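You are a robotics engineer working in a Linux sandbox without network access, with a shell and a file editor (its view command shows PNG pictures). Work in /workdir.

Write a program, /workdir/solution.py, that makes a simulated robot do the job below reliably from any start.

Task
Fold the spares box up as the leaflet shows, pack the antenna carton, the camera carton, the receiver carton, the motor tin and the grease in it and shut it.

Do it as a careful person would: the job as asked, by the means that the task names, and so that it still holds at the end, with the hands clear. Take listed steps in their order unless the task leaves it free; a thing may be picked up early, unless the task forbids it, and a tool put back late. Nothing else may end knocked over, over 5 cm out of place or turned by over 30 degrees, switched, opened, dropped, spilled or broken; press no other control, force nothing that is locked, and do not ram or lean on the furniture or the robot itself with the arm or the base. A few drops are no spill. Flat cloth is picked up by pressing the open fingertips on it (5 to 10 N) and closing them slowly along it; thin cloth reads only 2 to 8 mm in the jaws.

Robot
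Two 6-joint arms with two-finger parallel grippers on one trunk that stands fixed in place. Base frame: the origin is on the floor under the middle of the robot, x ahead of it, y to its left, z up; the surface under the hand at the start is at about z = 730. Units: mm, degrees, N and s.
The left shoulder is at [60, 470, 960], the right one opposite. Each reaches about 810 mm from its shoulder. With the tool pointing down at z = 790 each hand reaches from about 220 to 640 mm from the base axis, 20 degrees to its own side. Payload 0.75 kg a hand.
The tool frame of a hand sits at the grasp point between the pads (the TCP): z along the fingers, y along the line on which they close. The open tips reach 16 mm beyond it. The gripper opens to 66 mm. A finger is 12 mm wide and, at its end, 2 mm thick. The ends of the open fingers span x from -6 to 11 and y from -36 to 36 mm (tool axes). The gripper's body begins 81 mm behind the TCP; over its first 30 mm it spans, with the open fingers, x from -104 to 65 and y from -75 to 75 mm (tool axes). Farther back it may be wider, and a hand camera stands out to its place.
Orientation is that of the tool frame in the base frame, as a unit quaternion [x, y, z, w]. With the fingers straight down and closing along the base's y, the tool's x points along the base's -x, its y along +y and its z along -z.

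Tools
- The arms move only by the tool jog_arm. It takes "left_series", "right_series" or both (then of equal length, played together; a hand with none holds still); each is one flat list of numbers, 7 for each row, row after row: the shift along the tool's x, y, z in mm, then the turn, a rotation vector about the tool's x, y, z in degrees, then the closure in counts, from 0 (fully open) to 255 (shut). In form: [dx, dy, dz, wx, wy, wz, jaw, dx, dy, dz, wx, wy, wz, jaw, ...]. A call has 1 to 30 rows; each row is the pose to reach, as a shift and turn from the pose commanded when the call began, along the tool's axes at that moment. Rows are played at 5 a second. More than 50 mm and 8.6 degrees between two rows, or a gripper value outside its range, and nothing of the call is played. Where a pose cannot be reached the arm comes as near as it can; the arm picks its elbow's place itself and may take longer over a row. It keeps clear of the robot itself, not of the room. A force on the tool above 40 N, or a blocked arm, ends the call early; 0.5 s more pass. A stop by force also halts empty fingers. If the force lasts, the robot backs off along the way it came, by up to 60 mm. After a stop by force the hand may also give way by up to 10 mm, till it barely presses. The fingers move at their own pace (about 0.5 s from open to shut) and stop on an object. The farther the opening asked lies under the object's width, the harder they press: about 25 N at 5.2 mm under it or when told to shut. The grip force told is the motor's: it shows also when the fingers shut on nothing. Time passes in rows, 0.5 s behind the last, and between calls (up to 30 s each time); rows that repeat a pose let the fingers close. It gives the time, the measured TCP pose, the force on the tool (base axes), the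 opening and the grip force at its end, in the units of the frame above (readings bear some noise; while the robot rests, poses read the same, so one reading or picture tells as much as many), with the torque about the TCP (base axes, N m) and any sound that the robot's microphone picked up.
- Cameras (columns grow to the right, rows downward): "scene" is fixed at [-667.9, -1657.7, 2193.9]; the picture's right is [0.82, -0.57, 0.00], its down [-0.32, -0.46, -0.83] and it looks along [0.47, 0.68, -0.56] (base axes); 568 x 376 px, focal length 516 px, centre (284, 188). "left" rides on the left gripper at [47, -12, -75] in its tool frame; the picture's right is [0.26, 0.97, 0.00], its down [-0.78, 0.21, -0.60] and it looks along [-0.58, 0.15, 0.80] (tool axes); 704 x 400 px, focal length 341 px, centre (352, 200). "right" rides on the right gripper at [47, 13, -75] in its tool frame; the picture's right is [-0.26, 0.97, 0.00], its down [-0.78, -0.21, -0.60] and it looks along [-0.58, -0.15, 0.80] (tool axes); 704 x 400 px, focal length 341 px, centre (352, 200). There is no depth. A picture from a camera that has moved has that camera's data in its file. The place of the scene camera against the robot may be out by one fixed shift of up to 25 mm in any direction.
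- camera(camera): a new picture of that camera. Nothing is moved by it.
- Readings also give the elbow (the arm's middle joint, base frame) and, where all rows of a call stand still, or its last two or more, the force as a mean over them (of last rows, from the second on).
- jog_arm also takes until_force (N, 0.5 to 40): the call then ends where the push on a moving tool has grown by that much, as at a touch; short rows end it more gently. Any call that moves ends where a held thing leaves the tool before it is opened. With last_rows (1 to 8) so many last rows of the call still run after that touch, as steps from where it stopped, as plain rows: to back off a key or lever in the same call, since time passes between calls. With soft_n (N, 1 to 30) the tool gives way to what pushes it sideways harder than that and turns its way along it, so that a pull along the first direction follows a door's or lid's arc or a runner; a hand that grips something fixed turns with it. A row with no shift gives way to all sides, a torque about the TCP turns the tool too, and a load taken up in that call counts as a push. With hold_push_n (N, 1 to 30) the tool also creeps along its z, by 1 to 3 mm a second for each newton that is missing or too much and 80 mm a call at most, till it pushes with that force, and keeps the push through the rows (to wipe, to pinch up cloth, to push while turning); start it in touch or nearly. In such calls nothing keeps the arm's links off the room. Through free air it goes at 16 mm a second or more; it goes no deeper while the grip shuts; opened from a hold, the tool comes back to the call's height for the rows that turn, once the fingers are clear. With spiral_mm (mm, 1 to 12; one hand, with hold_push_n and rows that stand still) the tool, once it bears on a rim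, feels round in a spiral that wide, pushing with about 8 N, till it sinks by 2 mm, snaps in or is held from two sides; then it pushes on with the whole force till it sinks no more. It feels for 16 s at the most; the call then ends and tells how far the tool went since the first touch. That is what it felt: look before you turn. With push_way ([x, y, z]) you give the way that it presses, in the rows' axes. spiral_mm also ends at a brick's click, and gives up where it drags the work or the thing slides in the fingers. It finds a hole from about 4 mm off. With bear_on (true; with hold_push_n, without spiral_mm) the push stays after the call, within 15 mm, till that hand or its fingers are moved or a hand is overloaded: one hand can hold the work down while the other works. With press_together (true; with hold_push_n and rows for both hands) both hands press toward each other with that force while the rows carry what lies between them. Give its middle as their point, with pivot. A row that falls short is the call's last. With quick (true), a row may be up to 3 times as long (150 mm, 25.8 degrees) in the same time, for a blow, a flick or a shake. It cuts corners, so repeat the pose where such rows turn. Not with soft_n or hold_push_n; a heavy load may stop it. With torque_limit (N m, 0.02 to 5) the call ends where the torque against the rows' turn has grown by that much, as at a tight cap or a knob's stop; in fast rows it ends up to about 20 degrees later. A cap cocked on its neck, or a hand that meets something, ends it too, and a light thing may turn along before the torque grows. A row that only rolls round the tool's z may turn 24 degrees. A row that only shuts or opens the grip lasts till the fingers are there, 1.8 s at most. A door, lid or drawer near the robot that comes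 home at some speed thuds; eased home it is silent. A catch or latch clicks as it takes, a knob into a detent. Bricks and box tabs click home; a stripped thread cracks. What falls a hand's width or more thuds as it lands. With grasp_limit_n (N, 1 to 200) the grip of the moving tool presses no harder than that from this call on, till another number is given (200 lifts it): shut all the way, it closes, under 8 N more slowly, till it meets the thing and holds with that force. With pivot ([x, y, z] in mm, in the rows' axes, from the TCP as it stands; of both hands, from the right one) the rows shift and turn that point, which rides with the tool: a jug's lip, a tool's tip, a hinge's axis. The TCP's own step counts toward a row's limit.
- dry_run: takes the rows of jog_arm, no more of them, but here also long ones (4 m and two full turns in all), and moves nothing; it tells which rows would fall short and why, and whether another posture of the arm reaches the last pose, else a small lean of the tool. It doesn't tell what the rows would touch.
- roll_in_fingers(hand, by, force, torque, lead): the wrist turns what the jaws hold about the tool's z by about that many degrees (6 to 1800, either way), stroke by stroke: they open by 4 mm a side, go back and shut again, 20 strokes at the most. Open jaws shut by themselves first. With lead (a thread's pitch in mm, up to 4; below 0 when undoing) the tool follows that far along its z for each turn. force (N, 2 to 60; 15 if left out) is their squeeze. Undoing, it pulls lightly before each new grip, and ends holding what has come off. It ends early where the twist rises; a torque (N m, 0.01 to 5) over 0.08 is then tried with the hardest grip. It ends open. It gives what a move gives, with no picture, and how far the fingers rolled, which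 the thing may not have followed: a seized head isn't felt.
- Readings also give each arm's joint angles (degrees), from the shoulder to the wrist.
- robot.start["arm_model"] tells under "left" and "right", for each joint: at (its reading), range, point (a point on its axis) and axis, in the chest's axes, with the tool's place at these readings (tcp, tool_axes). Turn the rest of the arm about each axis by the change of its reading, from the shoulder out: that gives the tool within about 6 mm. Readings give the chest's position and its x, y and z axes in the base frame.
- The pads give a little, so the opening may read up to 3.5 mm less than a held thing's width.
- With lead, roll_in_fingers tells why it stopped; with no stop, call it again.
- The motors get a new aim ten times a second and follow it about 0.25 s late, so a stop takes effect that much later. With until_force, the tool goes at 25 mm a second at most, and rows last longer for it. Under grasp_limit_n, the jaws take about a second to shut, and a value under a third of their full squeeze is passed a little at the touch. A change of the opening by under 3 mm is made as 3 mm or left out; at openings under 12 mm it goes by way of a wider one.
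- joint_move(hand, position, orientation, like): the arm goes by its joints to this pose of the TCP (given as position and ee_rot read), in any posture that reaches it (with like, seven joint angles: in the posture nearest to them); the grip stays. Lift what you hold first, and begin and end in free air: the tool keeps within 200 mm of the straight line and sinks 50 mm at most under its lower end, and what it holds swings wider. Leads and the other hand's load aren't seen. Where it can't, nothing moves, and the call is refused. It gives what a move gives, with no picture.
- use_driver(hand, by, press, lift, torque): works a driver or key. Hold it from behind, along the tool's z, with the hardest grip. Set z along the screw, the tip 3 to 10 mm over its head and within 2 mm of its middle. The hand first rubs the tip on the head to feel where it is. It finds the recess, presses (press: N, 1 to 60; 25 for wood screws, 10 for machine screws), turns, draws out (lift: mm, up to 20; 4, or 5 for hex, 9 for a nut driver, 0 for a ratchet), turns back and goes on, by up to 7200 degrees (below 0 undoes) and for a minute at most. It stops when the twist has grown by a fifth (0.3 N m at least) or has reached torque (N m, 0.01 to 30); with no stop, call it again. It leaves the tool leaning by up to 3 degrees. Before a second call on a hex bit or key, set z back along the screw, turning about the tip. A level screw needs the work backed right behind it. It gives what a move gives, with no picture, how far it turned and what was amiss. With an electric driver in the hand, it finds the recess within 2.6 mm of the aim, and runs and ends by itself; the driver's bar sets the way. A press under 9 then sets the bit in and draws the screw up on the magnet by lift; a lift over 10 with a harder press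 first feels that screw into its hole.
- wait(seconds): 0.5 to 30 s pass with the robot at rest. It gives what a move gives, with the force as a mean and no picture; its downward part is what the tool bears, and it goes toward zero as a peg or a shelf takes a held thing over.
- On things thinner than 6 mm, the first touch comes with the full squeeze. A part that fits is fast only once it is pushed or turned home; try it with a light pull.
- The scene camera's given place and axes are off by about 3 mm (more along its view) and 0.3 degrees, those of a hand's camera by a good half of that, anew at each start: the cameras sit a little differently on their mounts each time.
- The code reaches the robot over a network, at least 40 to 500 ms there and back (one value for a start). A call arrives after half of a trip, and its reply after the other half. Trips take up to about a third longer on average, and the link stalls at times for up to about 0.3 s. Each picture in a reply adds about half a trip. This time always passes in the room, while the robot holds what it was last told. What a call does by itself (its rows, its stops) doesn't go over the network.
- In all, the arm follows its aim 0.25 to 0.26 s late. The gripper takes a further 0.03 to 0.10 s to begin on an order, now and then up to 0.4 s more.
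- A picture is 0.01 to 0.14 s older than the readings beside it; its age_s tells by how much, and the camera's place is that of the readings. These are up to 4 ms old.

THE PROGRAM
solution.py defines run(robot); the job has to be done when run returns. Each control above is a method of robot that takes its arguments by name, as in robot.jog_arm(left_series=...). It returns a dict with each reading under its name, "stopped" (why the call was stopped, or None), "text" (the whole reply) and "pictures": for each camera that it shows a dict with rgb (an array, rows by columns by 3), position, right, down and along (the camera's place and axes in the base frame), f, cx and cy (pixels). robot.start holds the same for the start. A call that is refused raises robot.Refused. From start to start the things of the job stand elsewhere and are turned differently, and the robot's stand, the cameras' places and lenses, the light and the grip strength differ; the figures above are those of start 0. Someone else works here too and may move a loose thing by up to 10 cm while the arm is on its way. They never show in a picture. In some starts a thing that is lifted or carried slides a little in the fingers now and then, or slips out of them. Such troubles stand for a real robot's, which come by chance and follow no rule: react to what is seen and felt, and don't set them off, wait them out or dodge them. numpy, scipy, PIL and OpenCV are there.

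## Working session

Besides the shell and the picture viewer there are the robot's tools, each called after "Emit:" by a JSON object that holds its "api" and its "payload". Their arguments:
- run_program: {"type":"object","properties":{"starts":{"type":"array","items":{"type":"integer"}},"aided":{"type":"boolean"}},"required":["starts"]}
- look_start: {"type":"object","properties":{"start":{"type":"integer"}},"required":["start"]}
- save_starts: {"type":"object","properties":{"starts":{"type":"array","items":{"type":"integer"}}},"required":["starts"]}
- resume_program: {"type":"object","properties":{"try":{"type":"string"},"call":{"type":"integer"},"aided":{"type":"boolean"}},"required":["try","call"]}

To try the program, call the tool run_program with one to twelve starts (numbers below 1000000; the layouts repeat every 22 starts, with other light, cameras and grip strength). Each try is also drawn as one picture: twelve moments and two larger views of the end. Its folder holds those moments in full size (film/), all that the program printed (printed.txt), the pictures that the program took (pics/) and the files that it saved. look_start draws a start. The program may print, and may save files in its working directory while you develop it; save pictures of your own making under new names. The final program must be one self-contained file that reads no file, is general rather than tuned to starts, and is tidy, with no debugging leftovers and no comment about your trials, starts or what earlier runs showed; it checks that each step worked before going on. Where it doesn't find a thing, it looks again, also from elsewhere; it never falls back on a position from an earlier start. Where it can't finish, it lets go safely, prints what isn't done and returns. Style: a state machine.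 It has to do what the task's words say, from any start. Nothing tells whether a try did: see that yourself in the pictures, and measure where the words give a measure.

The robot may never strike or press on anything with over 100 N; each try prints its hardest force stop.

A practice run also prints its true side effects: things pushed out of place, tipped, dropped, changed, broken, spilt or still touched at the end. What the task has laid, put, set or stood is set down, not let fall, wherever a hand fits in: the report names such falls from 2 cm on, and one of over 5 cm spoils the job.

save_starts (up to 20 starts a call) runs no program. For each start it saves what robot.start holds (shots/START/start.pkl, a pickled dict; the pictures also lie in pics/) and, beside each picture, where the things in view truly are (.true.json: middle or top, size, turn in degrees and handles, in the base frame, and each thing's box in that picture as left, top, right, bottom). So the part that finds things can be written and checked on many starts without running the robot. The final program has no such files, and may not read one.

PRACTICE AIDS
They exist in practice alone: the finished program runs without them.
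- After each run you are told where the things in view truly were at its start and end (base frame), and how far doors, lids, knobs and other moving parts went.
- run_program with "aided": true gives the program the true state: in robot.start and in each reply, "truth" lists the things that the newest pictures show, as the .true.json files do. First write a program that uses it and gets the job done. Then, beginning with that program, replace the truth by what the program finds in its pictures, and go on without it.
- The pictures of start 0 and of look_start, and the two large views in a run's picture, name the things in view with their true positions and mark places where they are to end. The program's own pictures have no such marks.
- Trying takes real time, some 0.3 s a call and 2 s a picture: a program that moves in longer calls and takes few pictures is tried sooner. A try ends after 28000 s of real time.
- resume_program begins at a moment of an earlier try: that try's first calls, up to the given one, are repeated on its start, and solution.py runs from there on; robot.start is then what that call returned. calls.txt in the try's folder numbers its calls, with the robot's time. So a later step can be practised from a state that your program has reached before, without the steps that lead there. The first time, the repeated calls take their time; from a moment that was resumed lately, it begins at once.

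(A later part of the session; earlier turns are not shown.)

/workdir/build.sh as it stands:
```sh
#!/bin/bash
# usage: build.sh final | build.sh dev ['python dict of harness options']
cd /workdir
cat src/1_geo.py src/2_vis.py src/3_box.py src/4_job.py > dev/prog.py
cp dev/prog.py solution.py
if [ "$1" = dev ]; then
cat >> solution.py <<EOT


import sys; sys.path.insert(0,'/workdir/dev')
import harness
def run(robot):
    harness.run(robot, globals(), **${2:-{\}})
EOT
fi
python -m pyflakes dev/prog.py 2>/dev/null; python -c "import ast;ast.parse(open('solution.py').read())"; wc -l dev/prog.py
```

```bash
cd /workdir; ./build.sh dev "dict(visits=14,troubles=4)"; cp -r src src_066; cat src/4_job.py
```

```text
1782 dev/prog.py


# ------------------------------------------------------------------------------------------- handling the spares

def in_work_area(points, box):
    """Which table points the card or the hands will sweep while the box is moved and folded."""
    flat = np.vstack(MODEL.solids(np.eye(4), {}))
    swept = np.vstack([apply(pose, flat)[:, :2] for pose in glide(box, SIDES_PLACE, 2)])
    hull = cv2.convexHull(swept.astype(np.float32))
    dragged = np.array([cv2.pointPolygonTest(hull, (float(x), float(y)), True) > -15 for x, y in points[:, :2]])
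    x, y = points[:, :2].T
    return dragged | ((x < 470) & (y > -255) & (y < 300)) | ((np.hypot(x - 326, y + 15) < 300) & (y > -190))


class Stock:
    """Where the spares are, and the ways to move them."""

    SURVEY = ((450, 150), (450, 380), (560, 260), (330, 260), (540, 40), (360, 40))
    MAP_CENTRE, MAP_HALF, MAP_CELL = np.array([450.0, 0.0]), 140, 4.0
    HOVER = at(25, 0, -80)

    def __init__(self, rig, cameras, box):
        self.rig, self.cameras, self.box = rig, cameras, box
        self.places, self.bare = {}, None
        self.in_hand, self.astray = None, None
        self.set_in, self.tries, self.misses = set(), Counter(), 0

    def spot(self, picture, spare):
        """A spare's pose in a picture, whether it stands on the table, on the card or on another spare."""
        floor = self.places[spare][2, 3] - TABLE if spare in self.places else 0
        if floor > 10:
            return find_spare(picture, spare, floor)
        pose = find_spare(picture, spare)
        if pose is not None and (np.abs(self.in_box(pose[:3, 3])[:2] - (75, 0)) < (145, SIDE_V)).all():
            return find_spare(picture, spare, CARD)
        return pose

    def survey(self):
        """Looks the table over for the spares and for bare places."""
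        pictures, views = [], {}
        for name in sorted(SIGN, key=lambda name: abs(self.rig.hands[name].pose[1, 3])):
            self.rig.rest(OTHER[name])
            for x, y in self.SURVEY[:2]:
                pictures.append(self.cameras.look(name, (x, y * SIGN[name]), 280))
        for picture, spare in product(pictures, SPARES):
            pose = self.spot(picture, spare)
            if pose is not None:
                views.setdefault(spare, []).append((np.linalg.norm((pose - picture.camera)[:3, 3]), pose))
        self.places = {spare: min(found, key=lambda view: view[0])[1] for spare, found in views.items()}
        self.bare = bare_table(pictures, self.MAP_CENTRE, self.MAP_HALF, self.MAP_CELL)
        for spare in SPARES:
            if spare not in self.places:
                self.locate(spare)

    def peer(self, spare, name, target, height):
        """Looks for a spare from as straight above a place as the hand can."""
        self.rig.rest(OTHER[name])
        picture = self.cameras.look(name, target, height, attitudes=((33, 0), (33, 12), (25, 0), (25, 15), *Cameras.ATTITUDES))
        return None if picture is None else self.spot(picture, spare)

    def locate(self, spare):
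        """Finds a spare where it was last, in the box or anywhere on the table, and measures it from close by."""
        aside = 35 * min(self.misses, 1) * ray(137 * self.misses)
        looks = [(spare.hand, self.box.pose[:2, 3] + aside, 220)]
        looks += [(name, aside + (x, y * SIGN[name]), 240) for name in (spare.hand, OTHER[spare.hand]) for x, y in self.SURVEY[::-1]]
        if spare in self.places:
            last = self.places[spare][:2, 3]
            self.places[spare] = on_table(*last)
            looks = [(spare.hand, last + aside, 150), (spare.hand, last + (40, 0), 260), *looks]
        for name, target, height in looks:
            pose = self.peer(spare, name, target, height)
            if pose is not None:
                closer = self.peer(spare, name, pose[:2, 3], 150) if np.linalg.norm(pose[:2, 3] - target) > 25 else None
                self.places[spare] = pose if closer is None else closer
                if spare is self.astray and self.cover(spare) > 0.3:
                    self.places[spare] = raised(self.places[spare], 15)
                return
        self.misses += 1
        raise Trouble(f"the {spare.name} is not to be seen")

    def in_box(self, points):
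        return apply(inverse(self.box.pose), points)

    def outline(self, spare, scale=1.0):
        return apply(self.places[spare], spare.solid() * scale)

    def others(self, spare):
        return [self.outline(other) for other in self.places if other is not spare]

    def cover(self, spare, scale=1.0):
        """The largest share of a spare's outline, at this scale, that another spare has in common with it."""
        outline = self.outline(spare, scale)
        return max((common_area(outline, other) for other in self.others(spare)), default=0) / (np.prod(spare.size[:2]) * scale ** 2)

    def is_in_the_way(self, spare):
        shoulder = self.rig.hands[spare.hand].arm.shoulder
        far = np.linalg.norm((self.places[spare][:3, 3] - shoulder)[:2]) > 560
        return far or in_work_area(self.outline(spare), self.box.pose).any()

    def slot(self, spare):
        """A spare's place in the box; it gives way by half to where its neighbours have come to stand."""
        shifts = [sum(self.in_box(self.places[each][:3, 3])[axis] - each.slot[axis] for each in neighbours if each in self.set_in)
                  for axis, neighbours in enumerate((spare.behind, spare.beside))]
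        return self.box.pose @ at(*spare.slot + np.clip(np.divide(shifts, 2), -4, 4), CARD)

    def is_packed(self, spare):
        """Whether a spare was set near enough to its slot to leave room for the others and for the wings and flap."""
        step = step_between(self.slot(spare), self.places[spare])
        u, v, _ = self.in_box(self.outline(spare)).T
        slack = 3 if self.tries[SPARES[-1]] else 1 + max(self.tries[spare] - 1, 0) / 2
        return (spare in self.set_in and (np.abs(step[:2]) < (5 * slack, 4.5 * slack)).all()
                and u.min() > -47 - slack / 2 and u.max() < 61 and np.abs(v).max() < 73
                and (spare.round or abs((step[5] + 90) % 180 - 90) < 5 * slack))

    def free_spots(self, spare):
        """Bare places outside the work area, the handiest first."""
        steps = np.arange(-self.MAP_HALF, self.MAP_HALF + 1) * self.MAP_CELL
        points = np.stack(np.meshgrid(*(self.MAP_CENTRE[:, None] + steps), indexing="ij"), -1)[::2, ::2].reshape(-1, 2)
        room = cv2.distanceTransform(self.bare, cv2.DIST_L2, 5)[::2, ::2].ravel() * self.MAP_CELL
        radius = np.hypot(*spare.size[:2]) / 2
        for other in SPARES:
            if other is not spare and other in self.places:
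                gap = np.linalg.norm(points - self.places[other][:2, 3], axis=1) - np.hypot(*other.size[:2]) / 2
                room = np.minimum(room, gap)
        reach = np.linalg.norm(points - self.rig.hands[spare.hand].arm.shoulder[:2], axis=1)
        usable = (room > radius + 8) & (reach < 550) & (points[:, 0] > 330) & (np.abs(points[:, 1]) < 470)
        points, cost = points[usable], (0.05 * reach + np.maximum(radius + 24 - room, 0) * 4)[usable]
        for angle in range(0, 360, 45):
            outside = ~in_work_area(points + (radius + 8) * ray(angle), self.box.pose) if len(points) else []
            points, cost = points[outside], cost[outside]
        return points[np.argsort(cost)]

    def obstacles(self, spare):
        """The other spares and the standing panels of card that are close to a spare."""
        walls = [solid for solid in MODEL.solids(self.box.pose, self.box.folds) if solid[:, 2].max() > TABLE + 20]
        return [solid for solid in self.others(spare) + walls if common_area(solid, self.outline(spare, 3))]

    def plan(self, spare, goal, exact):
        """Tool poses that take a spare to a goal, and its width between the jaws. An exact goal also fixes its yaw."""
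        arm, start = self.rig.hands[spare.hand].arm, self.places[spare]
        length, width, height = spare.size
        turns = (0, 180) if exact or spare.round or length > 58 else (0, 180, 90, 270)
        pitches = (0, 10, -10, 18, -18, 28, -28, 38, -38)[:5 if exact else 9]
        options = product(pitches, (0,) if exact else (0, 10, -10, 20, -20, 26, -26), turns,
                          range(0, 360, 15) if spare.round else (0, 180), (0,) if exact else (0, 30, -30, 60, -60, 90, -90))
        clear = 68 if self.box.folds[HEM[0]] > 45 else 42
        choices = []
        for pitch, roll, turn, spin, twist in options:
            source = start @ rz(spin)
            target = goal if exact else on_table(*goal[:2, 3], yaw_of(source) + twist)
            yaws = [(yaw_of(pose) + turn + 180) % 360 - 180 for pose in (source, target)]
            cost = abs(pitch) + 3 * abs(roll) + 20 * (turn % 180 > 0) + 0.1 * abs(yaws[0] - yaws[1]) + 0.05 * np.abs(yaws).sum()
            choices.append((cost, len(choices), source, target, pitch, roll, turn))
        for obstacles, (_, _, source, target, pitch, roll, turn) in product((self.obstacles(spare), []), sorted(choices)):
            across = length if turn % 180 else width
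            depth = max(height - 11, 2 + (across / 2 + 8) * abs(np.sin(np.radians(roll))))
            grasp = at(0, 0, depth) @ rz(turn) @ rx(roll) @ ry(pitch) @ DOWN @ FINGERTIPS
            fingers = [apply(source @ grasp, block((-10, 17), side * (across / 2 + np.array([4, 16])), (16,))) for side in (1, -1)]
            if any(common_area(*pair) for pair in product(fingers, obstacles)) or arm.room([source @ grasp], across + 16) < 4:
                continue
            path = [pose @ grasp for pose in (source, *(raised(pose, clear) for pose in glide(source, target)), target)]
            if arm.room(path, across + 16) > 4 and arm.room([path[0] @ self.HOVER]) > 2:
                return path, across
        raise Trouble(f"the {spare.name} cannot be reached")

    def approach(self, spare, goal, exact):
        """Brings the hand over a spare and looks at it there, till it is where it was thought to be."""
        self.rig.rest(OTHER[spare.hand])
        path, across = self.plan(spare, goal, exact)
        for _ in range(4):
            before = path[0]
            self.rig.go(spare.hand, Way(before @ self.HOVER, 66), clear=100, exact=False)
            pose = self.spot(self.cameras.take(spare.hand), spare)
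            if pose is None:
                self.locate(spare)
            else:
                self.places[spare] = pose
            path, across = self.plan(spare, goal, exact)
            if apart(path[0], before)[0] < (5 if pose is None else 25):
                break
        return path, across

    def check_grip(self, spare, across):
        if not across - 8 < self.rig.hands[spare.hand].gap < across + 6:
            raise Trouble(f"the {spare.name} is not well in the fingers")

    def take(self, spare, source, across):
        """Comes down beside a spare and grips it."""
        name, hand = spare.hand, self.rig.hands[spare.hand]
        opening = min(across + (8 if spare in self.set_in else 16), 66)
        self.rig.go(name, Way(raised(source, 52), opening), clear=60, exact=False)
        self.astray = spare
        self.set_in.discard(spare)
        self.rig.lower(name, Way(source, opening), 34, 19)
        if hand.pose[2, 3] > source[2, 3] + 3.5:
            self.rig.play({name: [Way(source, opening, (0, 0, -4))]})
        if hand.pose[2, 3] > source[2, 3] + 6:
            raise Trouble(f"the fingers did not get down beside the {spare.name}")
        self.in_hand = spare, across, source
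        self.rig.play({name: [Way(source, across - 12)]}, dwell=3)
        self.check_grip(spare, across)

    def move(self, spare, goal, exact):
        name, hand = spare.hand, self.rig.hands[spare.hand]
        path, across = self.approach(spare, goal, exact)
        self.take(spare, path[0], across)
        off_centre = at(*step_between(path[0], hand.pose)[:3] * (1, 0, 1))
        path, shut = [pose @ off_centre for pose in path], across - 12
        self.rig.play({name: [Way(path[1], shut)]}, step=12)
        self.check_grip(spare, across)
        self.rig.play({name: [Way(pose, shut) for pose in path[2:-1]]}, step=22, turn=8, free=True)
        self.check_grip(spare, across)
        self.rig.lower(name, Way(raised(path[-1], -0.5), shut), *((54, 40, 27) if exact else (20,)))
        self.check_grip(spare, across)
        if hand.pose[2, 3] > path[-1][2, 3] + (6 if exact else 14):
            raise Trouble(f"the {spare.name} came down on something")
        self.in_hand, self.places[spare] = None, goal
        self.rig.play({name: [Way(path[-1], across + 5)] * 3 + [Way(raised(path[-1], 70), across + 5)]}, step=10)

    def put_back(self):
        """Sets a spare that is still in the fingers down where it came from; one that has slipped out lies below them."""
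        spare, across, source = self.in_hand
        hand = self.rig.hands[spare.hand]
        if hand.gap < across - 8:
            self.places[spare] = on_table(*hand.pose[:2, 3])
        elif apart(hand.pose, source)[0] > 8:
            self.rig.go(spare.hand, Way(raised(source, 15), across - 12), clear=85)
            self.rig.press(spare.hand, [Way(raised(source, z), across - 12) for z in (10, 5, 0)], 12)
        self.in_hand = None
        self.rig.play({spare.hand: [Way(hand.pose, min(across + 9, 66))] * 3}, free=True)

    def park(self, spare):
        spots = self.free_spots(spare)
        if not len(spots):
            raise Trouble(f"there is no room for the {spare.name}")
        cell = np.round((spots[0] - self.MAP_CENTRE) / self.MAP_CELL).astype(int) + self.MAP_HALF
        self.bare[tuple(cell)] = 0
        self.move(spare, on_table(*spots[0]), exact=False)
        self.locate(spare)
        self.astray = None

    def pack(self, spare):
        self.box.watch = spare.hand, 10, 0
        self.box.expect()
        self.tries[spare] += 1
        self.move(spare, self.slot(spare), exact=True)
        self.astray = None
        self.set_in.add(spare)

    def retrieve(self, make_room=False):
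        """Finds the spare whose move was cut short. It is parked to make room, or if it may lie or lean on another."""
        self.locate(self.astray)
        if make_room or self.cover(self.astray, 1.25) > 0:
            self.park(self.astray)
        self.astray = None

    def review(self):
        """Measures the spares that are in or at the box, in the newest picture of it or else one by one."""
        for spare in SPARES:
            if apart(self.places[spare], self.box.pose)[0] < 170:
                pose = self.spot(self.box.picture, spare)
                if pose is None:
                    self.locate(spare)
                else:
                    self.places[spare] = pose


# ------------------------------------------------------------------------------------------------------- the job

class State(Enum):
    CALIBRATE = "find the flat box"
    CLEAR = "make room for folding"
    SIDES = "fold the sides up"
    EARS = "fold the ears in"
    HEM = "fold and lock the front wall"
    FLAP = "crease the lid's flap"
    WINGS = "crease the lid's wings"
    PACK = "pack the spares"
    SHUT = "shut the lid"
    DONE = "done"


class Job:
    """The state machine. A visit to a state checks what has been reached, then does one action or moves on."""

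    VISITS, TROUBLES = 24, 7

    def __init__(self, robot):
        self.rig = Rig(robot)
        self.cameras = Cameras(self.rig)
        self.box = Box(self.rig, self.cameras)
        self.folder = Folder(self.rig, self.box)
        self.stock = Stock(self.rig, self.cameras, self.box)
        self.state, self.visits, self.troubles, self.felt = State.CALIBRATE, Counter(), Counter(), set()

    def calibrate(self):
        for name, hand in self.rig.hands.items():
            hand.arm.errors = Arm.PERFECT
            self.rig.swing(name, at(330, 300 * SIGN[name], 1000) @ DOWN)
        self.box.calibrate()
        return State.CLEAR

    def clear(self):
        stock = self.stock
        if stock.bare is None or len(stock.places) < len(SPARES):
            stock.survey()
        if stock.astray:
            stock.retrieve()
        in_the_way = [spare for spare in SPARES if stock.is_in_the_way(spare)]
        if not in_the_way:
            self.box.expect()
            self.rig.rest("right")
            return State.SIDES
        stock.park(max(in_the_way, key=lambda spare: (spare.hand, spare.size[0])))
        return State.CLEAR

    def sides(self):
        self.box.inspect()
        for name in ("right", "left"):
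            if self.box.folds[name + " side"] < 76:
                self.folder.side(name)
                return State.SIDES
        return State.EARS

    def ears(self):
        self.box.inspect()
        for name in ("left", "right"):
            if self.box.folds[name + " back ear"] < 55:
                self.folder.ear(name, "back")
            elif name + " back ear" not in self.felt:
                if self.folder.flatten_back_ear(name):
                    self.felt.add(name + " back ear")
            elif self.box.folds[name + " front ear"] < 55:
                self.folder.ear(name, "front")
            else:
                continue
            return State.EARS
        return State.HEM

    def hem(self):
        self.box.inspect()
        front, top, inner = (self.box.folds[name] for name in HEM)
        if "tabs" in self.felt and front > 80:
            return State.FLAP
        if top + inner > 25:
            if self.folder.lock_hem():
                self.felt.add("tabs")
        elif front > 30:
            self.folder.crease_wall_top()
        else:
            self.folder.raise_front()
        return State.HEM

    def flap(self):
        self.box.inspect()
        if self.box.folds["flap"] > 48:
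            return State.WINGS
        self.folder.flap()
        return State.FLAP

    def wings(self):
        self.box.inspect()
        for side in SIGN:
            if self.box.folds[side + " wing"] < 84:
                self.folder.wing(side)
                return State.WINGS
        return State.PACK

    def pack(self):
        box, stock = self.box, self.stock
        if box.hold or not box.is_at(PACKING_PLACE, 2.5):
            box.let_go()
            box.watch = "left", 30, 0
            box.bring(PACKING_PLACE)
        box.inspect()
        if stock.astray:
            box.expect()
            stock.retrieve(make_room=not box.is_at(PACKING_PLACE, 2.5))
            return State.PACK
        stock.review()
        for spare in SPARES:
            if not stock.is_packed(spare):
                stock.pack(spare)
                return State.PACK
        return State.SHUT

    def shut(self):
        self.box.inspect()
        back, lid, flap = (self.box.folds[name] for name in LID)
        if back > 82 and back + lid > 176 and flap > 60:
            return State.DONE
        if back < 12:
            self.folder.raise_back()
        else:
            self.folder.shut()
        return State.SHUT

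    def let_go(self):
        """Sets down what is carried, opens the fingers and draws both hands back."""
        if self.stock.in_hand:
            self.stock.put_back()
        for name, hand in self.rig.hands.items():
            hand.settle()
            if hand.pose[2, 3] < TABLE + 130:
                gap = max(hand.gap, 20) if hand.gap > 1 else 0
                self.rig.play({name: [Way(hand.pose, gap)] * 3 + [Way(hand.pose @ at(0, 0, -45), gap)]},
                              step=12, grasp_limit_n=200)
        self.box.let_go()

    def step(self):
        """One visit to the present state."""
        self.visits[self.state] += 1
        try:
            self.state = getattr(self, self.state.name.lower())()
        except Trouble as trouble:
            print(f"Trouble while trying to {self.state.value}: {trouble}")
            self.troubles[self.state] += 1
            self.recover()

    def recover(self):
        for _ in range(3):
            try:
                return self.let_go()
            except Trouble as trouble:
                print(f"Trouble while letting go: {trouble}")
        return None

    def run(self):
        while self.state is not State.DONE:
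            if self.visits[self.state] >= self.VISITS or self.troubles[self.state] >= self.TROUBLES:
                states = list(State)
                print("Not done: " + "; ".join(state.value for state in states[states.index(self.state):-1]))
                break
            self.step()
        else:
            print("The box is folded, packed and shut.")
        self.recover()


def run(robot):
    Job(robot).run()
```

Emit:
{"api": "run_program", "payload": {"starts": [14,10,1,17,18,20,21,0,2,3,4,13], "aided": true}}

```text
start 14: the program ran to its end; ended at 614 s after 280 calls; force stops 0; side effects: spares box is still touched; picture: runs/066_start14/film.png
truly, at the start (base frame, mm): spares box middle [269.0, 57.0, 731.0], turned -116.0 degrees; antenna carton middle [449.0, -204.0, 740.0], turned -82.0 degrees; spares box inside top [271.0, 56.0, 733.0], turned -116.0 degrees; camera carton middle [434.0, 212.0, 740.0], turned 83.0 degrees; receiver carton middle [527.0, 282.0, 739.0], turned -81.0 degrees; motor tin middle [250.0, -190.0, 741.0], turned -3.0 degrees; grease middle [546.0, -160.0, 740.0], turned -121.0 degrees; spares box right lid wing middle [374.0, -105.0, 731.0], turned to 0.0 degrees (shut 90.0, open 0.0); spares box right back ear middle [296.0, -78.0, 731.0], turned to 0.0 degrees (shut 90.0, open 0.0); spares box lid middle [416.0, -15.0, 731.0], turned to -0.0 degrees (shut 90.0, open 0.0); spares box lid flap middle [482.0, -48.0, 731.0], turned to 0.0 degrees (shut 90.0, open 0.0); spares box left back ear middle [392.0, 117.0, 731.0], turned to 0.0 degrees (shut 90.0, open 0.0); spares box left side middle [317.0, 155.0, 731.0], turned to 0.0 degrees (shut 90.0, open 0.0); spares box back wall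 middle [345.0, 19.0, 731.0], turned to -0.0 degrees (shut 90.0, open 0.0); spares box left lid wing middle [462.0, 72.0, 731.0], turned to 0.0 degrees (shut 90.0, open 0.0); spares box right side middle [221.0, -41.0, 731.0], turned to 0.0 degrees (shut 90.0, open 0.0)
truly, at the end (base frame, mm): spares box middle [330.0, -63.0, 731.0], turned -1.0 degrees; antenna carton middle [422.0, -405.0, 740.0], turned -82.0 degrees; spares box inside top [330.0, -61.0, 733.0], turned -1.0 degrees; camera carton middle [336.0, 463.0, 740.0], turned 83.0 degrees; receiver carton middle [527.0, 282.0, 739.0], turned -81.0 degrees; motor tin middle [393.0, -302.0, 741.0], turned -3.0 degrees; spares box back wall middle [331.0, 22.0, 731.0], turned to 0.2 degrees (shut 90.0, open 0.0); spares box right back ear middle [392.0, -6.0, 754.0], turned to 91.3 degrees (shut 90.0, open 0.0); spares box left back ear middle [268.0, -4.0, 756.0], turned to 91.3 degrees (shut 90.0, open 0.0); spares box right side middle [417.0, -63.0, 754.0], turned to 89.9 degrees (shut 90.0, open 0.0); spares box left side middle [242.0, -62.0, 754.0], turned to 85.3 degrees (shut 90.0, open 0.0); spares box right front ear middle [388.0, -126.0, 754.0], turned to 80.2 degrees (shut 90.0, open 0.0); spares box left front ear middle [269.0, -125.0, 756.0], turned to 79.5 degrees (shut 90.0, open 0.0); spares box front wall middle [329.0, -147.0, 732.0], turned to 0.0 degrees (shut 90.0, open 0.0); spares box lid middle [332.0, 101.0, 732.0], turned to -0.1 degrees (shut 90.0, open 0.0); spares box wall top middle [329.0, -173.0, 732.0], turned to 2.9 degrees (shut 90.0, open 0.0)
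truly, parts that move: spares box right lid wing turns from 90 (shut) to 0 (open) degrees: 0 at the start, 0 to 0.1 on the way, 0 at the end; spares box right back ear turns from 90 (shut) to 0 (open) degrees: 0 at the start, -78.9 to 172.1 on the way, 91.3 at the end; spares box lid turns from 90 (shut) to 0 (open) degrees: -0 at the start, -0.1 to -0 on the way, -0.1 at the end; spares box lid flap turns from 90 (shut) to 0 (open) degrees: 0 at the start, 0 to 0 on the way, -0 at the end; spares box left back ear turns from 90 (shut) to 0 (open) degrees: 0 at the start, -78.9 to 172.1 on the way, 91.3 at the end; spares box left side turns from 90 (shut) to 0 (open) degrees: 0 at the start, 0 to 161.7 on the way, 85.3 at the end; spares box back wall turns from 90 (shut) to 0 (open) degrees: -0 at the start, -0 to 0.3 on the way, 0.2 at the end; spares box left lid wing turns from 90 (shut) to 0 (open) degrees: 0 at the start, 0 to 0 on the way, 0 at the end
", line 84, in measure
    t0=time.process_time(); f=measure0(*a); o=f"  #{S['n']} fit trust={f.trust:.3f} {time.process_time()-t0:.1f}s"
                              ~~~~~~~~^^^^
  File "solution.py", line 712, in measure
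    trust = picture.agreement(best.pose, best.angles) * (best.found > 50 and best.share > 0.5)
            ~~~~~~~~~~~~~~~~~^^^^^^^^^^^^^^^^^^^^^^^^
  File "solution.py", line 637, in agreement
    contents = self.silhouette([apply(pose, CONTENTS)] * (angles["front wall"] > 80 > angles["back wall"]))
                               ~~~~~~~~~~~~~~~~~~~~~~~~^~~~~~~~~~~~~~~~~~~~~~~~~~~~~~~~~~~~~~~~~~~~~~~~~~~
TypeError: can't multiply sequence by non-int of type 'numpy.bool'

HEM t=613 CAL1 CLE5 SID3 EAR7 HEM2

start 10: the program ran to its end; ended at 653 s after 281 calls; force stops 0; side effects: spares box is still touched; picture: runs/066_start10/film.png
truly, at the start (base frame, mm): spares box middle [303.0, 109.0, 731.0], turned -120.0 degrees; antenna carton middle [401.0, -105.0, 740.0], turned 174.0 degrees; spares box inside top [305.0, 108.0, 733.0], turned -120.0 degrees; camera carton middle [307.0, 357.0, 740.0], turned -132.0 degrees; receiver carton middle [489.0, 314.0, 739.0], turned -126.0 degrees; motor tin middle [377.0, -277.0, 741.0], turned -135.0 degrees; grease middle [373.0, -159.0, 740.0], turned 82.0 degrees; spares box right lid wing middle [397.0, -60.0, 731.0], turned to 0.0 degrees (shut 90.0, open 0.0); spares box right back ear middle [321.0, -27.0, 731.0], turned to 0.0 degrees (shut 90.0, open 0.0); spares box right side middle [248.0, 15.0, 731.0], turned to 0.0 degrees (shut 90.0, open 0.0); spares box lid middle [444.0, 27.0, 731.0], turned to -0.0 degrees (shut 90.0, open 0.0); spares box back wall middle [376.0, 67.0, 731.0], turned to -0.0 degrees (shut 90.0, open 0.0); spares box left side middle [358.0, 203.0, 731.0], turned to 0.0 degrees (shut 90.0, open 0.0); spares box lid flap middle [509.0, -11.0, 731.0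], turned to 0.0 degrees (shut 90.0, open 0.0); spares box left front ear middle [283.0, 247.0, 731.0], turned to -0.0 degrees (shut 90.0, open 0.0); spares box left back ear middle [430.0, 161.0, 731.0], turned to 0.0 degrees (shut 90.0, open 0.0)
truly, at the end (base frame, mm): spares box middle [336.0, -63.0, 731.0], turned 0.0 degrees; antenna carton middle [423.0, -403.0, 740.0], turned 174.0 degrees; spares box inside top [336.0, -62.0, 733.0], turned 0.0 degrees; camera carton middle [307.0, 357.0, 740.0], turned -132.0 degrees; receiver carton middle [489.0, 314.0, 739.0], turned -126.0 degrees; grease middle [461.0, -314.0, 740.0], turned 82.0 degrees; spares box back wall middle [335.0, 21.0, 731.0], turned to 0.2 degrees (shut 90.0, open 0.0); spares box right back ear middle [396.0, -6.0, 754.0], turned to 91.8 degrees (shut 90.0, open 0.0); spares box left back ear middle [274.0, -6.0, 754.0], turned to 92.1 degrees (shut 90.0, open 0.0); spares box right side middle [422.0, -63.0, 754.0], turned to 89.9 degrees (shut 90.0, open 0.0); spares box left side middle [249.0, -64.0, 754.0], turned to 89.9 degrees (shut 90.0, open 0.0); spares box right front ear middle [394.0, -125.0, 754.0], turned to 81.4 degrees (shut 90.0, open 0.0); spares box left front ear middle [277.0, -128.0, 754.0], turned to 78.3 degrees (shut 90.0, open 0.0); spares box lid middle [335.0, 100.0, 732.0], turned to -0.0 degrees (shut 90.0, open 0.0); spares box front wall middle [336.0, -148.0, 732.0], turned to -0.0 degrees (shut 90.0, open 0.0); spares box wall top middle [336.0, -173.0, 732.0], turned to 4.8 degrees (shut 90.0, open 0.0)
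truly, parts that move: spares box right lid wing turns from 90 (shut) to 0 (open) degrees: 0 at the start, 0 to 0 on the way, 0 at the end; spares box right back ear turns from 90 (shut) to 0 (open) degrees: 0 at the start, -78.9 to 172 on the way, 91.8 at the end; spares box right side turns from 90 (shut) to 0 (open) degrees: 0 at the start, 0 to 161.4 on the way, 89.9 at the end; spares box lid turns from 90 (shut) to 0 (open) degrees: -0 at the start, -0 to 0.1 on the way, -0 at the end; spares box back wall turns from 90 (shut) to 0 (open) degrees: -0 at the start, -0 to 0.5 on the way, 0.2 at the end; spares box left side turns from 90 (shut) to 0 (open) degrees: 0 at the start, 0 to 161.3 on the way, 89.9 at the end; spares box lid flap turns from 90 (shut) to 0 (open) degrees: 0 at the start, 0 to 0 on the way, -0 at the end; spares box left front ear turns from 90 (shut) to 0 (open) degrees: -0 at the start, -78.9 to 147.9 on the way, 78.3 at the end
", line 84, in measure
    t0=time.process_time(); f=measure0(*a); o=f"  #{S['n']} fit trust={f.trust:.3f} {time.process_time()-t0:.1f}s"
                              ~~~~~~~~^^^^
  File "solution.py", line 712, in measure
    trust = picture.agreement(best.pose, best.angles) * (best.found > 50 and best.share > 0.5)
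            ~~~~~~~~~~~~~~~~~^^^^^^^^^^^^^^^^^^^^^^^^
  File "solution.py", line 637, in agreement
    contents = self.silhouette([apply(pose, CONTENTS)] * (angles["front wall"] > 80 > angles["back wall"]))
                               ~~~~~~~~~~~~~~~~~~~~~~~~^~~~~~~~~~~~~~~~~~~~~~~~~~~~~~~~~~~~~~~~~~~~~~~~~~~
TypeError: can't multiply sequence by non-int of type 'numpy.bool'

HEM t=653 CAL1 CLE3 SID4 EAR7 HEM2

start 1: the program ran to its end; ended at 660 s after 269 calls; force stops 0; side effects: spares box is still touched; picture: runs/066_start1/film.png
truly, at the start (base frame, mm): spares box middle [293.0, 72.0, 731.0], turned -59.0 degrees; antenna carton middle [404.0, -128.0, 740.0], turned -110.0 degrees; spares box inside top [295.0, 72.0, 733.0], turned -59.0 degrees; camera carton middle [483.0, 309.0, 740.0], turned 24.0 degrees; receiver carton middle [289.0, 344.0, 739.0], turned -109.0 degrees; motor tin middle [661.0, -160.0, 741.0], turned -15.0 degrees; grease middle [571.0, -145.0, 740.0], turned 113.0 degrees; spares box left lid wing middle [386.0, 241.0, 731.0], turned to 0.0 degrees (shut 90.0, open 0.0); spares box left back ear middle [310.0, 208.0, 731.0], turned to 0.0 degrees (shut 90.0, open 0.0); spares box lid middle [434.0, 155.0, 731.0], turned to -0.0 degrees (shut 90.0, open 0.0); spares box back wall middle [366.0, 114.0, 731.0], turned to -0.0 degrees (shut 90.0, open 0.0); spares box right front ear middle [274.0, -66.0, 731.0], turned to -0.0 degrees (shut 90.0, open 0.0); spares box right side middle [349.0, -22.0, 731.0], turned to 0.0 degrees (shut 90.0, open 0.0); spares box left side middle [238.0, 166.0, 731.0], turned to 0.0 degrees (shut 90.0, open 0.0); spares box lid flap middle [498.0, 192.0, 731.0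], turned to 0.0 degrees (shut 90.0, open 0.0); spares box right back ear middle [421.0, 20.0, 731.0], turned to 0.0 degrees (shut 90.0, open 0.0)
truly, at the end (base frame, mm): spares box middle [329.0, -67.0, 731.0], turned 0.0 degrees; antenna carton middle [422.0, -408.0, 740.0], turned -110.0 degrees; spares box inside top [329.0, -65.0, 733.0], turned 0.0 degrees; camera carton middle [483.0, 309.0, 740.0], turned 24.0 degrees; receiver carton middle [289.0, 344.0, 739.0], turned -109.0 degrees; motor tin middle [443.0, -302.0, 741.0], turned -45.0 degrees; grease middle [501.0, -464.0, 740.0], turned 114.0 degrees; spares box back wall middle [330.0, 18.0, 731.0], turned to 0.2 degrees (shut 90.0, open 0.0); spares box right back ear middle [390.0, -10.0, 754.0], turned to 92.6 degrees (shut 90.0, open 0.0); spares box left back ear middle [266.0, -9.0, 756.0], turned to 92.2 degrees (shut 90.0, open 0.0); spares box right side middle [415.0, -67.0, 754.0], turned to 90.1 degrees (shut 90.0, open 0.0); spares box left side middle [240.0, -66.0, 754.0], turned to 85.2 degrees (shut 90.0, open 0.0); spares box right front ear middle [387.0, -130.0, 754.0], turned to 79.8 degrees (shut 90.0, open 0.0); spares box left front ear middle [268.0, -129.0, 756.0], turned to 80.4 degrees (shut 90.0, open 0.0); spares box lid middle [330.0, 97.0, 732.0], turned to -0.1 degrees (shut 90.0, open 0.0); spares box front wall middle [328.0, -151.0, 732.0], turned to 1.0 degrees (shut 90.0, open 0.0)
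truly, parts that move: spares box left lid wing turns from 90 (shut) to 0 (open) degrees: 0 at the start, 0 to 0 on the way, 0 at the end; spares box left back ear turns from 90 (shut) to 0 (open) degrees: 0 at the start, -78.9 to 172 on the way, 92.2 at the end; spares box lid turns from 90 (shut) to 0 (open) degrees: -0 at the start, -0.1 to -0 on the way, -0.1 at the end; spares box back wall turns from 90 (shut) to 0 (open) degrees: -0 at the start, -0 to 0.6 on the way, 0.2 at the end; spares box right front ear turns from 90 (shut) to 0 (open) degrees: -0 at the start, -78.9 to 149.7 on the way, 79.8 at the end; spares box right side turns from 90 (shut) to 0 (open) degrees: 0 at the start, 0 to 161.6 on the way, 90.1 at the end; spares box left side turns from 90 (shut) to 0 (open) degrees: 0 at the start, -0.1 to 161.6 on the way, 85.2 at the end; spares box lid flap turns from 90 (shut) to 0 (open) degrees: 0 at the start, 0 to 0 on the way, -0 at the end
", line 84, in measure
    t0=time.process_time(); f=measure0(*a); o=f"  #{S['n']} fit trust={f.trust:.3f} {time.process_time()-t0:.1f}s"
                              ~~~~~~~~^^^^
  File "solution.py", line 712, in measure
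    trust = picture.agreement(best.pose, best.angles) * (best.found > 50 and best.share > 0.5)
            ~~~~~~~~~~~~~~~~~^^^^^^^^^^^^^^^^^^^^^^^^
  File "solution.py", line 637, in agreement
    contents = self.silhouette([apply(pose, CONTENTS)] * (angles["front wall"] > 80 > angles["back wall"]))
                               ~~~~~~~~~~~~~~~~~~~~~~~~^~~~~~~~~~~~~~~~~~~~~~~~~~~~~~~~~~~~~~~~~~~~~~~~~~~
TypeError: can't multiply sequence by non-int of type 'numpy.bool'

HEM t=660 CAL1 CLE4 SID3 EAR7 HEM2

start 17: the program ran to its end; ended at 682 s after 316 calls; force stops 0; side effects: spares box is still touched; picture: runs/066_start17/film.png
truly, at the start (base frame, mm): spares box middle [323.0, 7.0, 731.0], turned -64.0 degrees; antenna carton middle [512.0, -113.0, 740.0], turned -71.0 degrees; spares box inside top [325.0, 8.0, 733.0], turned -64.0 degrees; camera carton middle [566.0, 207.0, 740.0], turned 159.0 degrees; receiver carton middle [354.0, 393.0, 739.0], turned -93.0 degrees; motor tin middle [466.0, -237.0, 741.0], turned -106.0 degrees; grease middle [598.0, -232.0, 740.0], turned 60.0 degrees; spares box right side middle [371.0, -91.0, 731.0], turned to 0.0 degrees (shut 90.0, open 0.0); spares box left back ear middle [352.0, 141.0, 731.0], turned to 0.0 degrees (shut 90.0, open 0.0); spares box left lid wing middle [430.0, 168.0, 731.0], turned to 0.0 degrees (shut 90.0, open 0.0); spares box right front ear middle [292.0, -129.0, 731.0], turned to -0.0 degrees (shut 90.0, open 0.0); spares box right back ear middle [446.0, -55.0, 731.0], turned to 0.0 degrees (shut 90.0, open 0.0); spares box left side middle [276.0, 105.0, 731.0], turned to 0.0 degrees (shut 90.0, open 0.0); spares box back wall middle [399.0, 44.0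, 731.0], turned to -0.0 degrees (shut 90.0, open 0.0); spares box lid middle [471.0, 78.0, 731.0], turned to -0.0 degrees (shut 90.0, open 0.0); spares box front wall middle [247.0, -29.0, 731.0], turned to -0.0 degrees (shut 90.0, open 0.0)
truly, at the end (base frame, mm): spares box middle [332.0, -68.0, 731.0], turned 0.0 degrees; antenna carton middle [482.0, -440.0, 740.0], turned -72.0 degrees; spares box inside top [332.0, -66.0, 733.0], turned 0.0 degrees; camera carton middle [437.0, 426.0, 740.0], turned 159.0 degrees; receiver carton middle [354.0, 393.0, 739.0], turned -93.0 degrees; motor tin middle [487.0, -337.0, 741.0], turned -106.0 degrees; spares box back wall middle [333.0, 16.0, 731.0], turned to 0.2 degrees (shut 90.0, open 0.0); spares box right back ear middle [394.0, -11.0, 754.0], turned to 91.7 degrees (shut 90.0, open 0.0); spares box left back ear middle [269.0, -10.0, 756.0], turned to 91.8 degrees (shut 90.0, open 0.0); spares box right side middle [419.0, -69.0, 754.0], turned to 89.5 degrees (shut 90.0, open 0.0); spares box left side middle [243.0, -67.0, 754.0], turned to 84.5 degrees (shut 90.0, open 0.0); spares box right front ear middle [390.0, -132.0, 754.0], turned to 79.3 degrees (shut 90.0, open 0.0); spares box left front ear middle [271.0, -131.0, 757.0], turned to 80.3 degrees (shut 90.0, open 0.0); spares box front wall middle [331.0, -152.0, 732.0], turned to 1.0 degrees (shut 90.0, open 0.0); spares box lid middle [333.0, 95.0, 732.0], turned to -0.1 degrees (shut 90.0, open 0.0); spares box wall top middle [331.0, -178.0, 732.0], turned to -1.0 degrees (shut 90.0, open 0.0)
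truly, parts that move: spares box right side turns from 90 (shut) to 0 (open) degrees: 0 at the start, 0 to 161.4 on the way, 89.5 at the end; spares box left back ear turns from 90 (shut) to 0 (open) degrees: 0 at the start, -78.9 to 172 on the way, 91.8 at the end; spares box left lid wing turns from 90 (shut) to 0 (open) degrees: 0 at the start, 0 to 0 on the way, 0 at the end; spares box right front ear turns from 90 (shut) to 0 (open) degrees: -0 at the start, -78.9 to 149.7 on the way, 79.3 at the end; spares box right back ear turns from 90 (shut) to 0 (open) degrees: 0 at the start, -78.8 to 172 on the way, 91.7 at the end; spares box left side turns from 90 (shut) to 0 (open) degrees: 0 at the start, 0 to 161.7 on the way, 84.5 at the end; spares box back wall turns from 90 (shut) to 0 (open) degrees: -0 at the start, -0 to 0.2 on the way, 0.2 at the end; spares box lid turns from 90 (shut) to 0 (open) degrees: -0 at the start, -0.1 to 0.1 on the way, -0.1 at the end
", line 84, in measure
    t0=time.process_time(); f=measure0(*a); o=f"  #{S['n']} fit trust={f.trust:.3f} {time.process_time()-t0:.1f}s"
                              ~~~~~~~~^^^^
  File "solution.py", line 712, in measure
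    trust = picture.agreement(best.pose, best.angles) * (best.found > 50 and best.share > 0.5)
            ~~~~~~~~~~~~~~~~~^^^^^^^^^^^^^^^^^^^^^^^^
  File "solution.py", line 637, in agreement
    contents = self.silhouette([apply(pose, CONTENTS)] * (angles["front wall"] > 80 > angles["back wall"]))
                               ~~~~~~~~~~~~~~~~~~~~~~~~^~~~~~~~~~~~~~~~~~~~~~~~~~~~~~~~~~~~~~~~~~~~~~~~~~~
TypeError: can't multiply sequence by non-int of type 'numpy.bool'

HEM t=682 CAL1 CLE5 SID5 EAR7 HEM2

start 18: the program ran to its end; ended at 653 s after 300 calls; force stops 0; side effects: spares box is still touched; picture: runs/066_start18/film.png
truly, at the start (base frame, mm): spares box middle [316.0, 154.0, 731.0], turned -86.0 degrees; antenna carton middle [452.0, -204.0, 740.0], turned -176.0 degrees; spares box inside top [317.0, 154.0, 733.0], turned -86.0 degrees; camera carton middle [270.0, 346.0, 740.0], turned -121.0 degrees; receiver carton middle [507.0, 327.0, 739.0], turned -60.0 degrees; motor tin middle [564.0, -41.0, 741.0], turned 93.0 degrees; grease middle [385.0, -56.0, 740.0], turned -153.0 degrees; spares box left lid wing middle [475.0, 263.0, 731.0], turned to 0.0 degrees (shut 90.0, open 0.0); spares box left back ear middle [392.0, 268.0, 731.0], turned to 0.0 degrees (shut 90.0, open 0.0); spares box lid middle [479.0, 165.0, 731.0], turned to -0.0 degrees (shut 90.0, open 0.0); spares box back wall middle [400.0, 160.0, 731.0], turned to -0.0 degrees (shut 90.0, open 0.0); spares box lid flap middle [553.0, 170.0, 731.0], turned to 0.0 degrees (shut 90.0, open 0.0); spares box left side middle [309.0, 263.0, 731.0], turned to 0.0 degrees (shut 90.0, open 0.0); spares box right side middle [323.0, 45.0, 731.0], turned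 to 0.0 degrees (shut 90.0, open 0.0); spares box right back ear middle [406.0, 51.0, 731.0], turned to 0.0 degrees (shut 90.0, open 0.0); spares box right front ear middle [236.0, 40.0, 731.0], turned to -0.0 degrees (shut 90.0, open 0.0)
truly, at the end (base frame, mm): spares box middle [333.0, -64.0, 731.0], turned -1.0 degrees; antenna carton middle [419.0, -406.0, 740.0], turned -176.0 degrees; spares box inside top [333.0, -62.0, 733.0], turned -1.0 degrees; camera carton middle [270.0, 346.0, 740.0], turned -121.0 degrees; receiver carton middle [342.0, 438.0, 739.0], turned -60.0 degrees; motor tin middle [415.0, -301.0, 741.0], turned 64.0 degrees; grease middle [498.0, -461.0, 740.0], turned -152.0 degrees; spares box back wall middle [334.0, 20.0, 731.0], turned to 0.2 degrees (shut 90.0, open 0.0); spares box right back ear middle [395.0, -7.0, 754.0], turned to 91.5 degrees (shut 90.0, open 0.0); spares box left back ear middle [271.0, -6.0, 756.0], turned to 91.4 degrees (shut 90.0, open 0.0); spares box right side middle [420.0, -65.0, 754.0], turned to 90.0 degrees (shut 90.0, open 0.0); spares box left side middle [245.0, -63.0, 754.0], turned to 84.6 degrees (shut 90.0, open 0.0); spares box right front ear middle [391.0, -127.0, 754.0], turned to 81.0 degrees (shut 90.0, open 0.0); spares box left front ear middle [272.0, -127.0, 757.0], turned to 78.9 degrees (shut 90.0, open 0.0); spares box front wall middle [332.0, -148.0, 732.0], turned to 0.4 degrees (shut 90.0, open 0.0); spares box lid middle [335.0, 99.0, 732.0], turned to -0.1 degrees (shut 90.0, open 0.0)
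truly, parts that move: spares box left lid wing turns from 90 (shut) to 0 (open) degrees: 0 at the start, 0 to 0 on the way, 0 at the end; spares box left back ear turns from 90 (shut) to 0 (open) degrees: 0 at the start, -78.9 to 172 on the way, 91.4 at the end; spares box lid turns from 90 (shut) to 0 (open) degrees: -0 at the start, -0.1 to -0 on the way, -0.1 at the end; spares box back wall turns from 90 (shut) to 0 (open) degrees: -0 at the start, -0 to 0.5 on the way, 0.2 at the end; spares box lid flap turns from 90 (shut) to 0 (open) degrees: 0 at the start, 0 to 0 on the way, -0 at the end; spares box left side turns from 90 (shut) to 0 (open) degrees: 0 at the start, -0.1 to 161.6 on the way, 84.6 at the end; spares box right side turns from 90 (shut) to 0 (open) degrees: 0 at the start, 0 to 161.6 on the way, 90 at the end; spares box right back ear turns from 90 (shut) to 0 (open) degrees: 0 at the start, -78.9 to 172 on the way, 91.5 at the end
", line 84, in measure
    t0=time.process_time(); f=measure0(*a); o=f"  #{S['n']} fit trust={f.trust:.3f} {time.process_time()-t0:.1f}s"
                              ~~~~~~~~^^^^
  File "solution.py", line 712, in measure
    trust = picture.agreement(best.pose, best.angles) * (best.found > 50 and best.share > 0.5)
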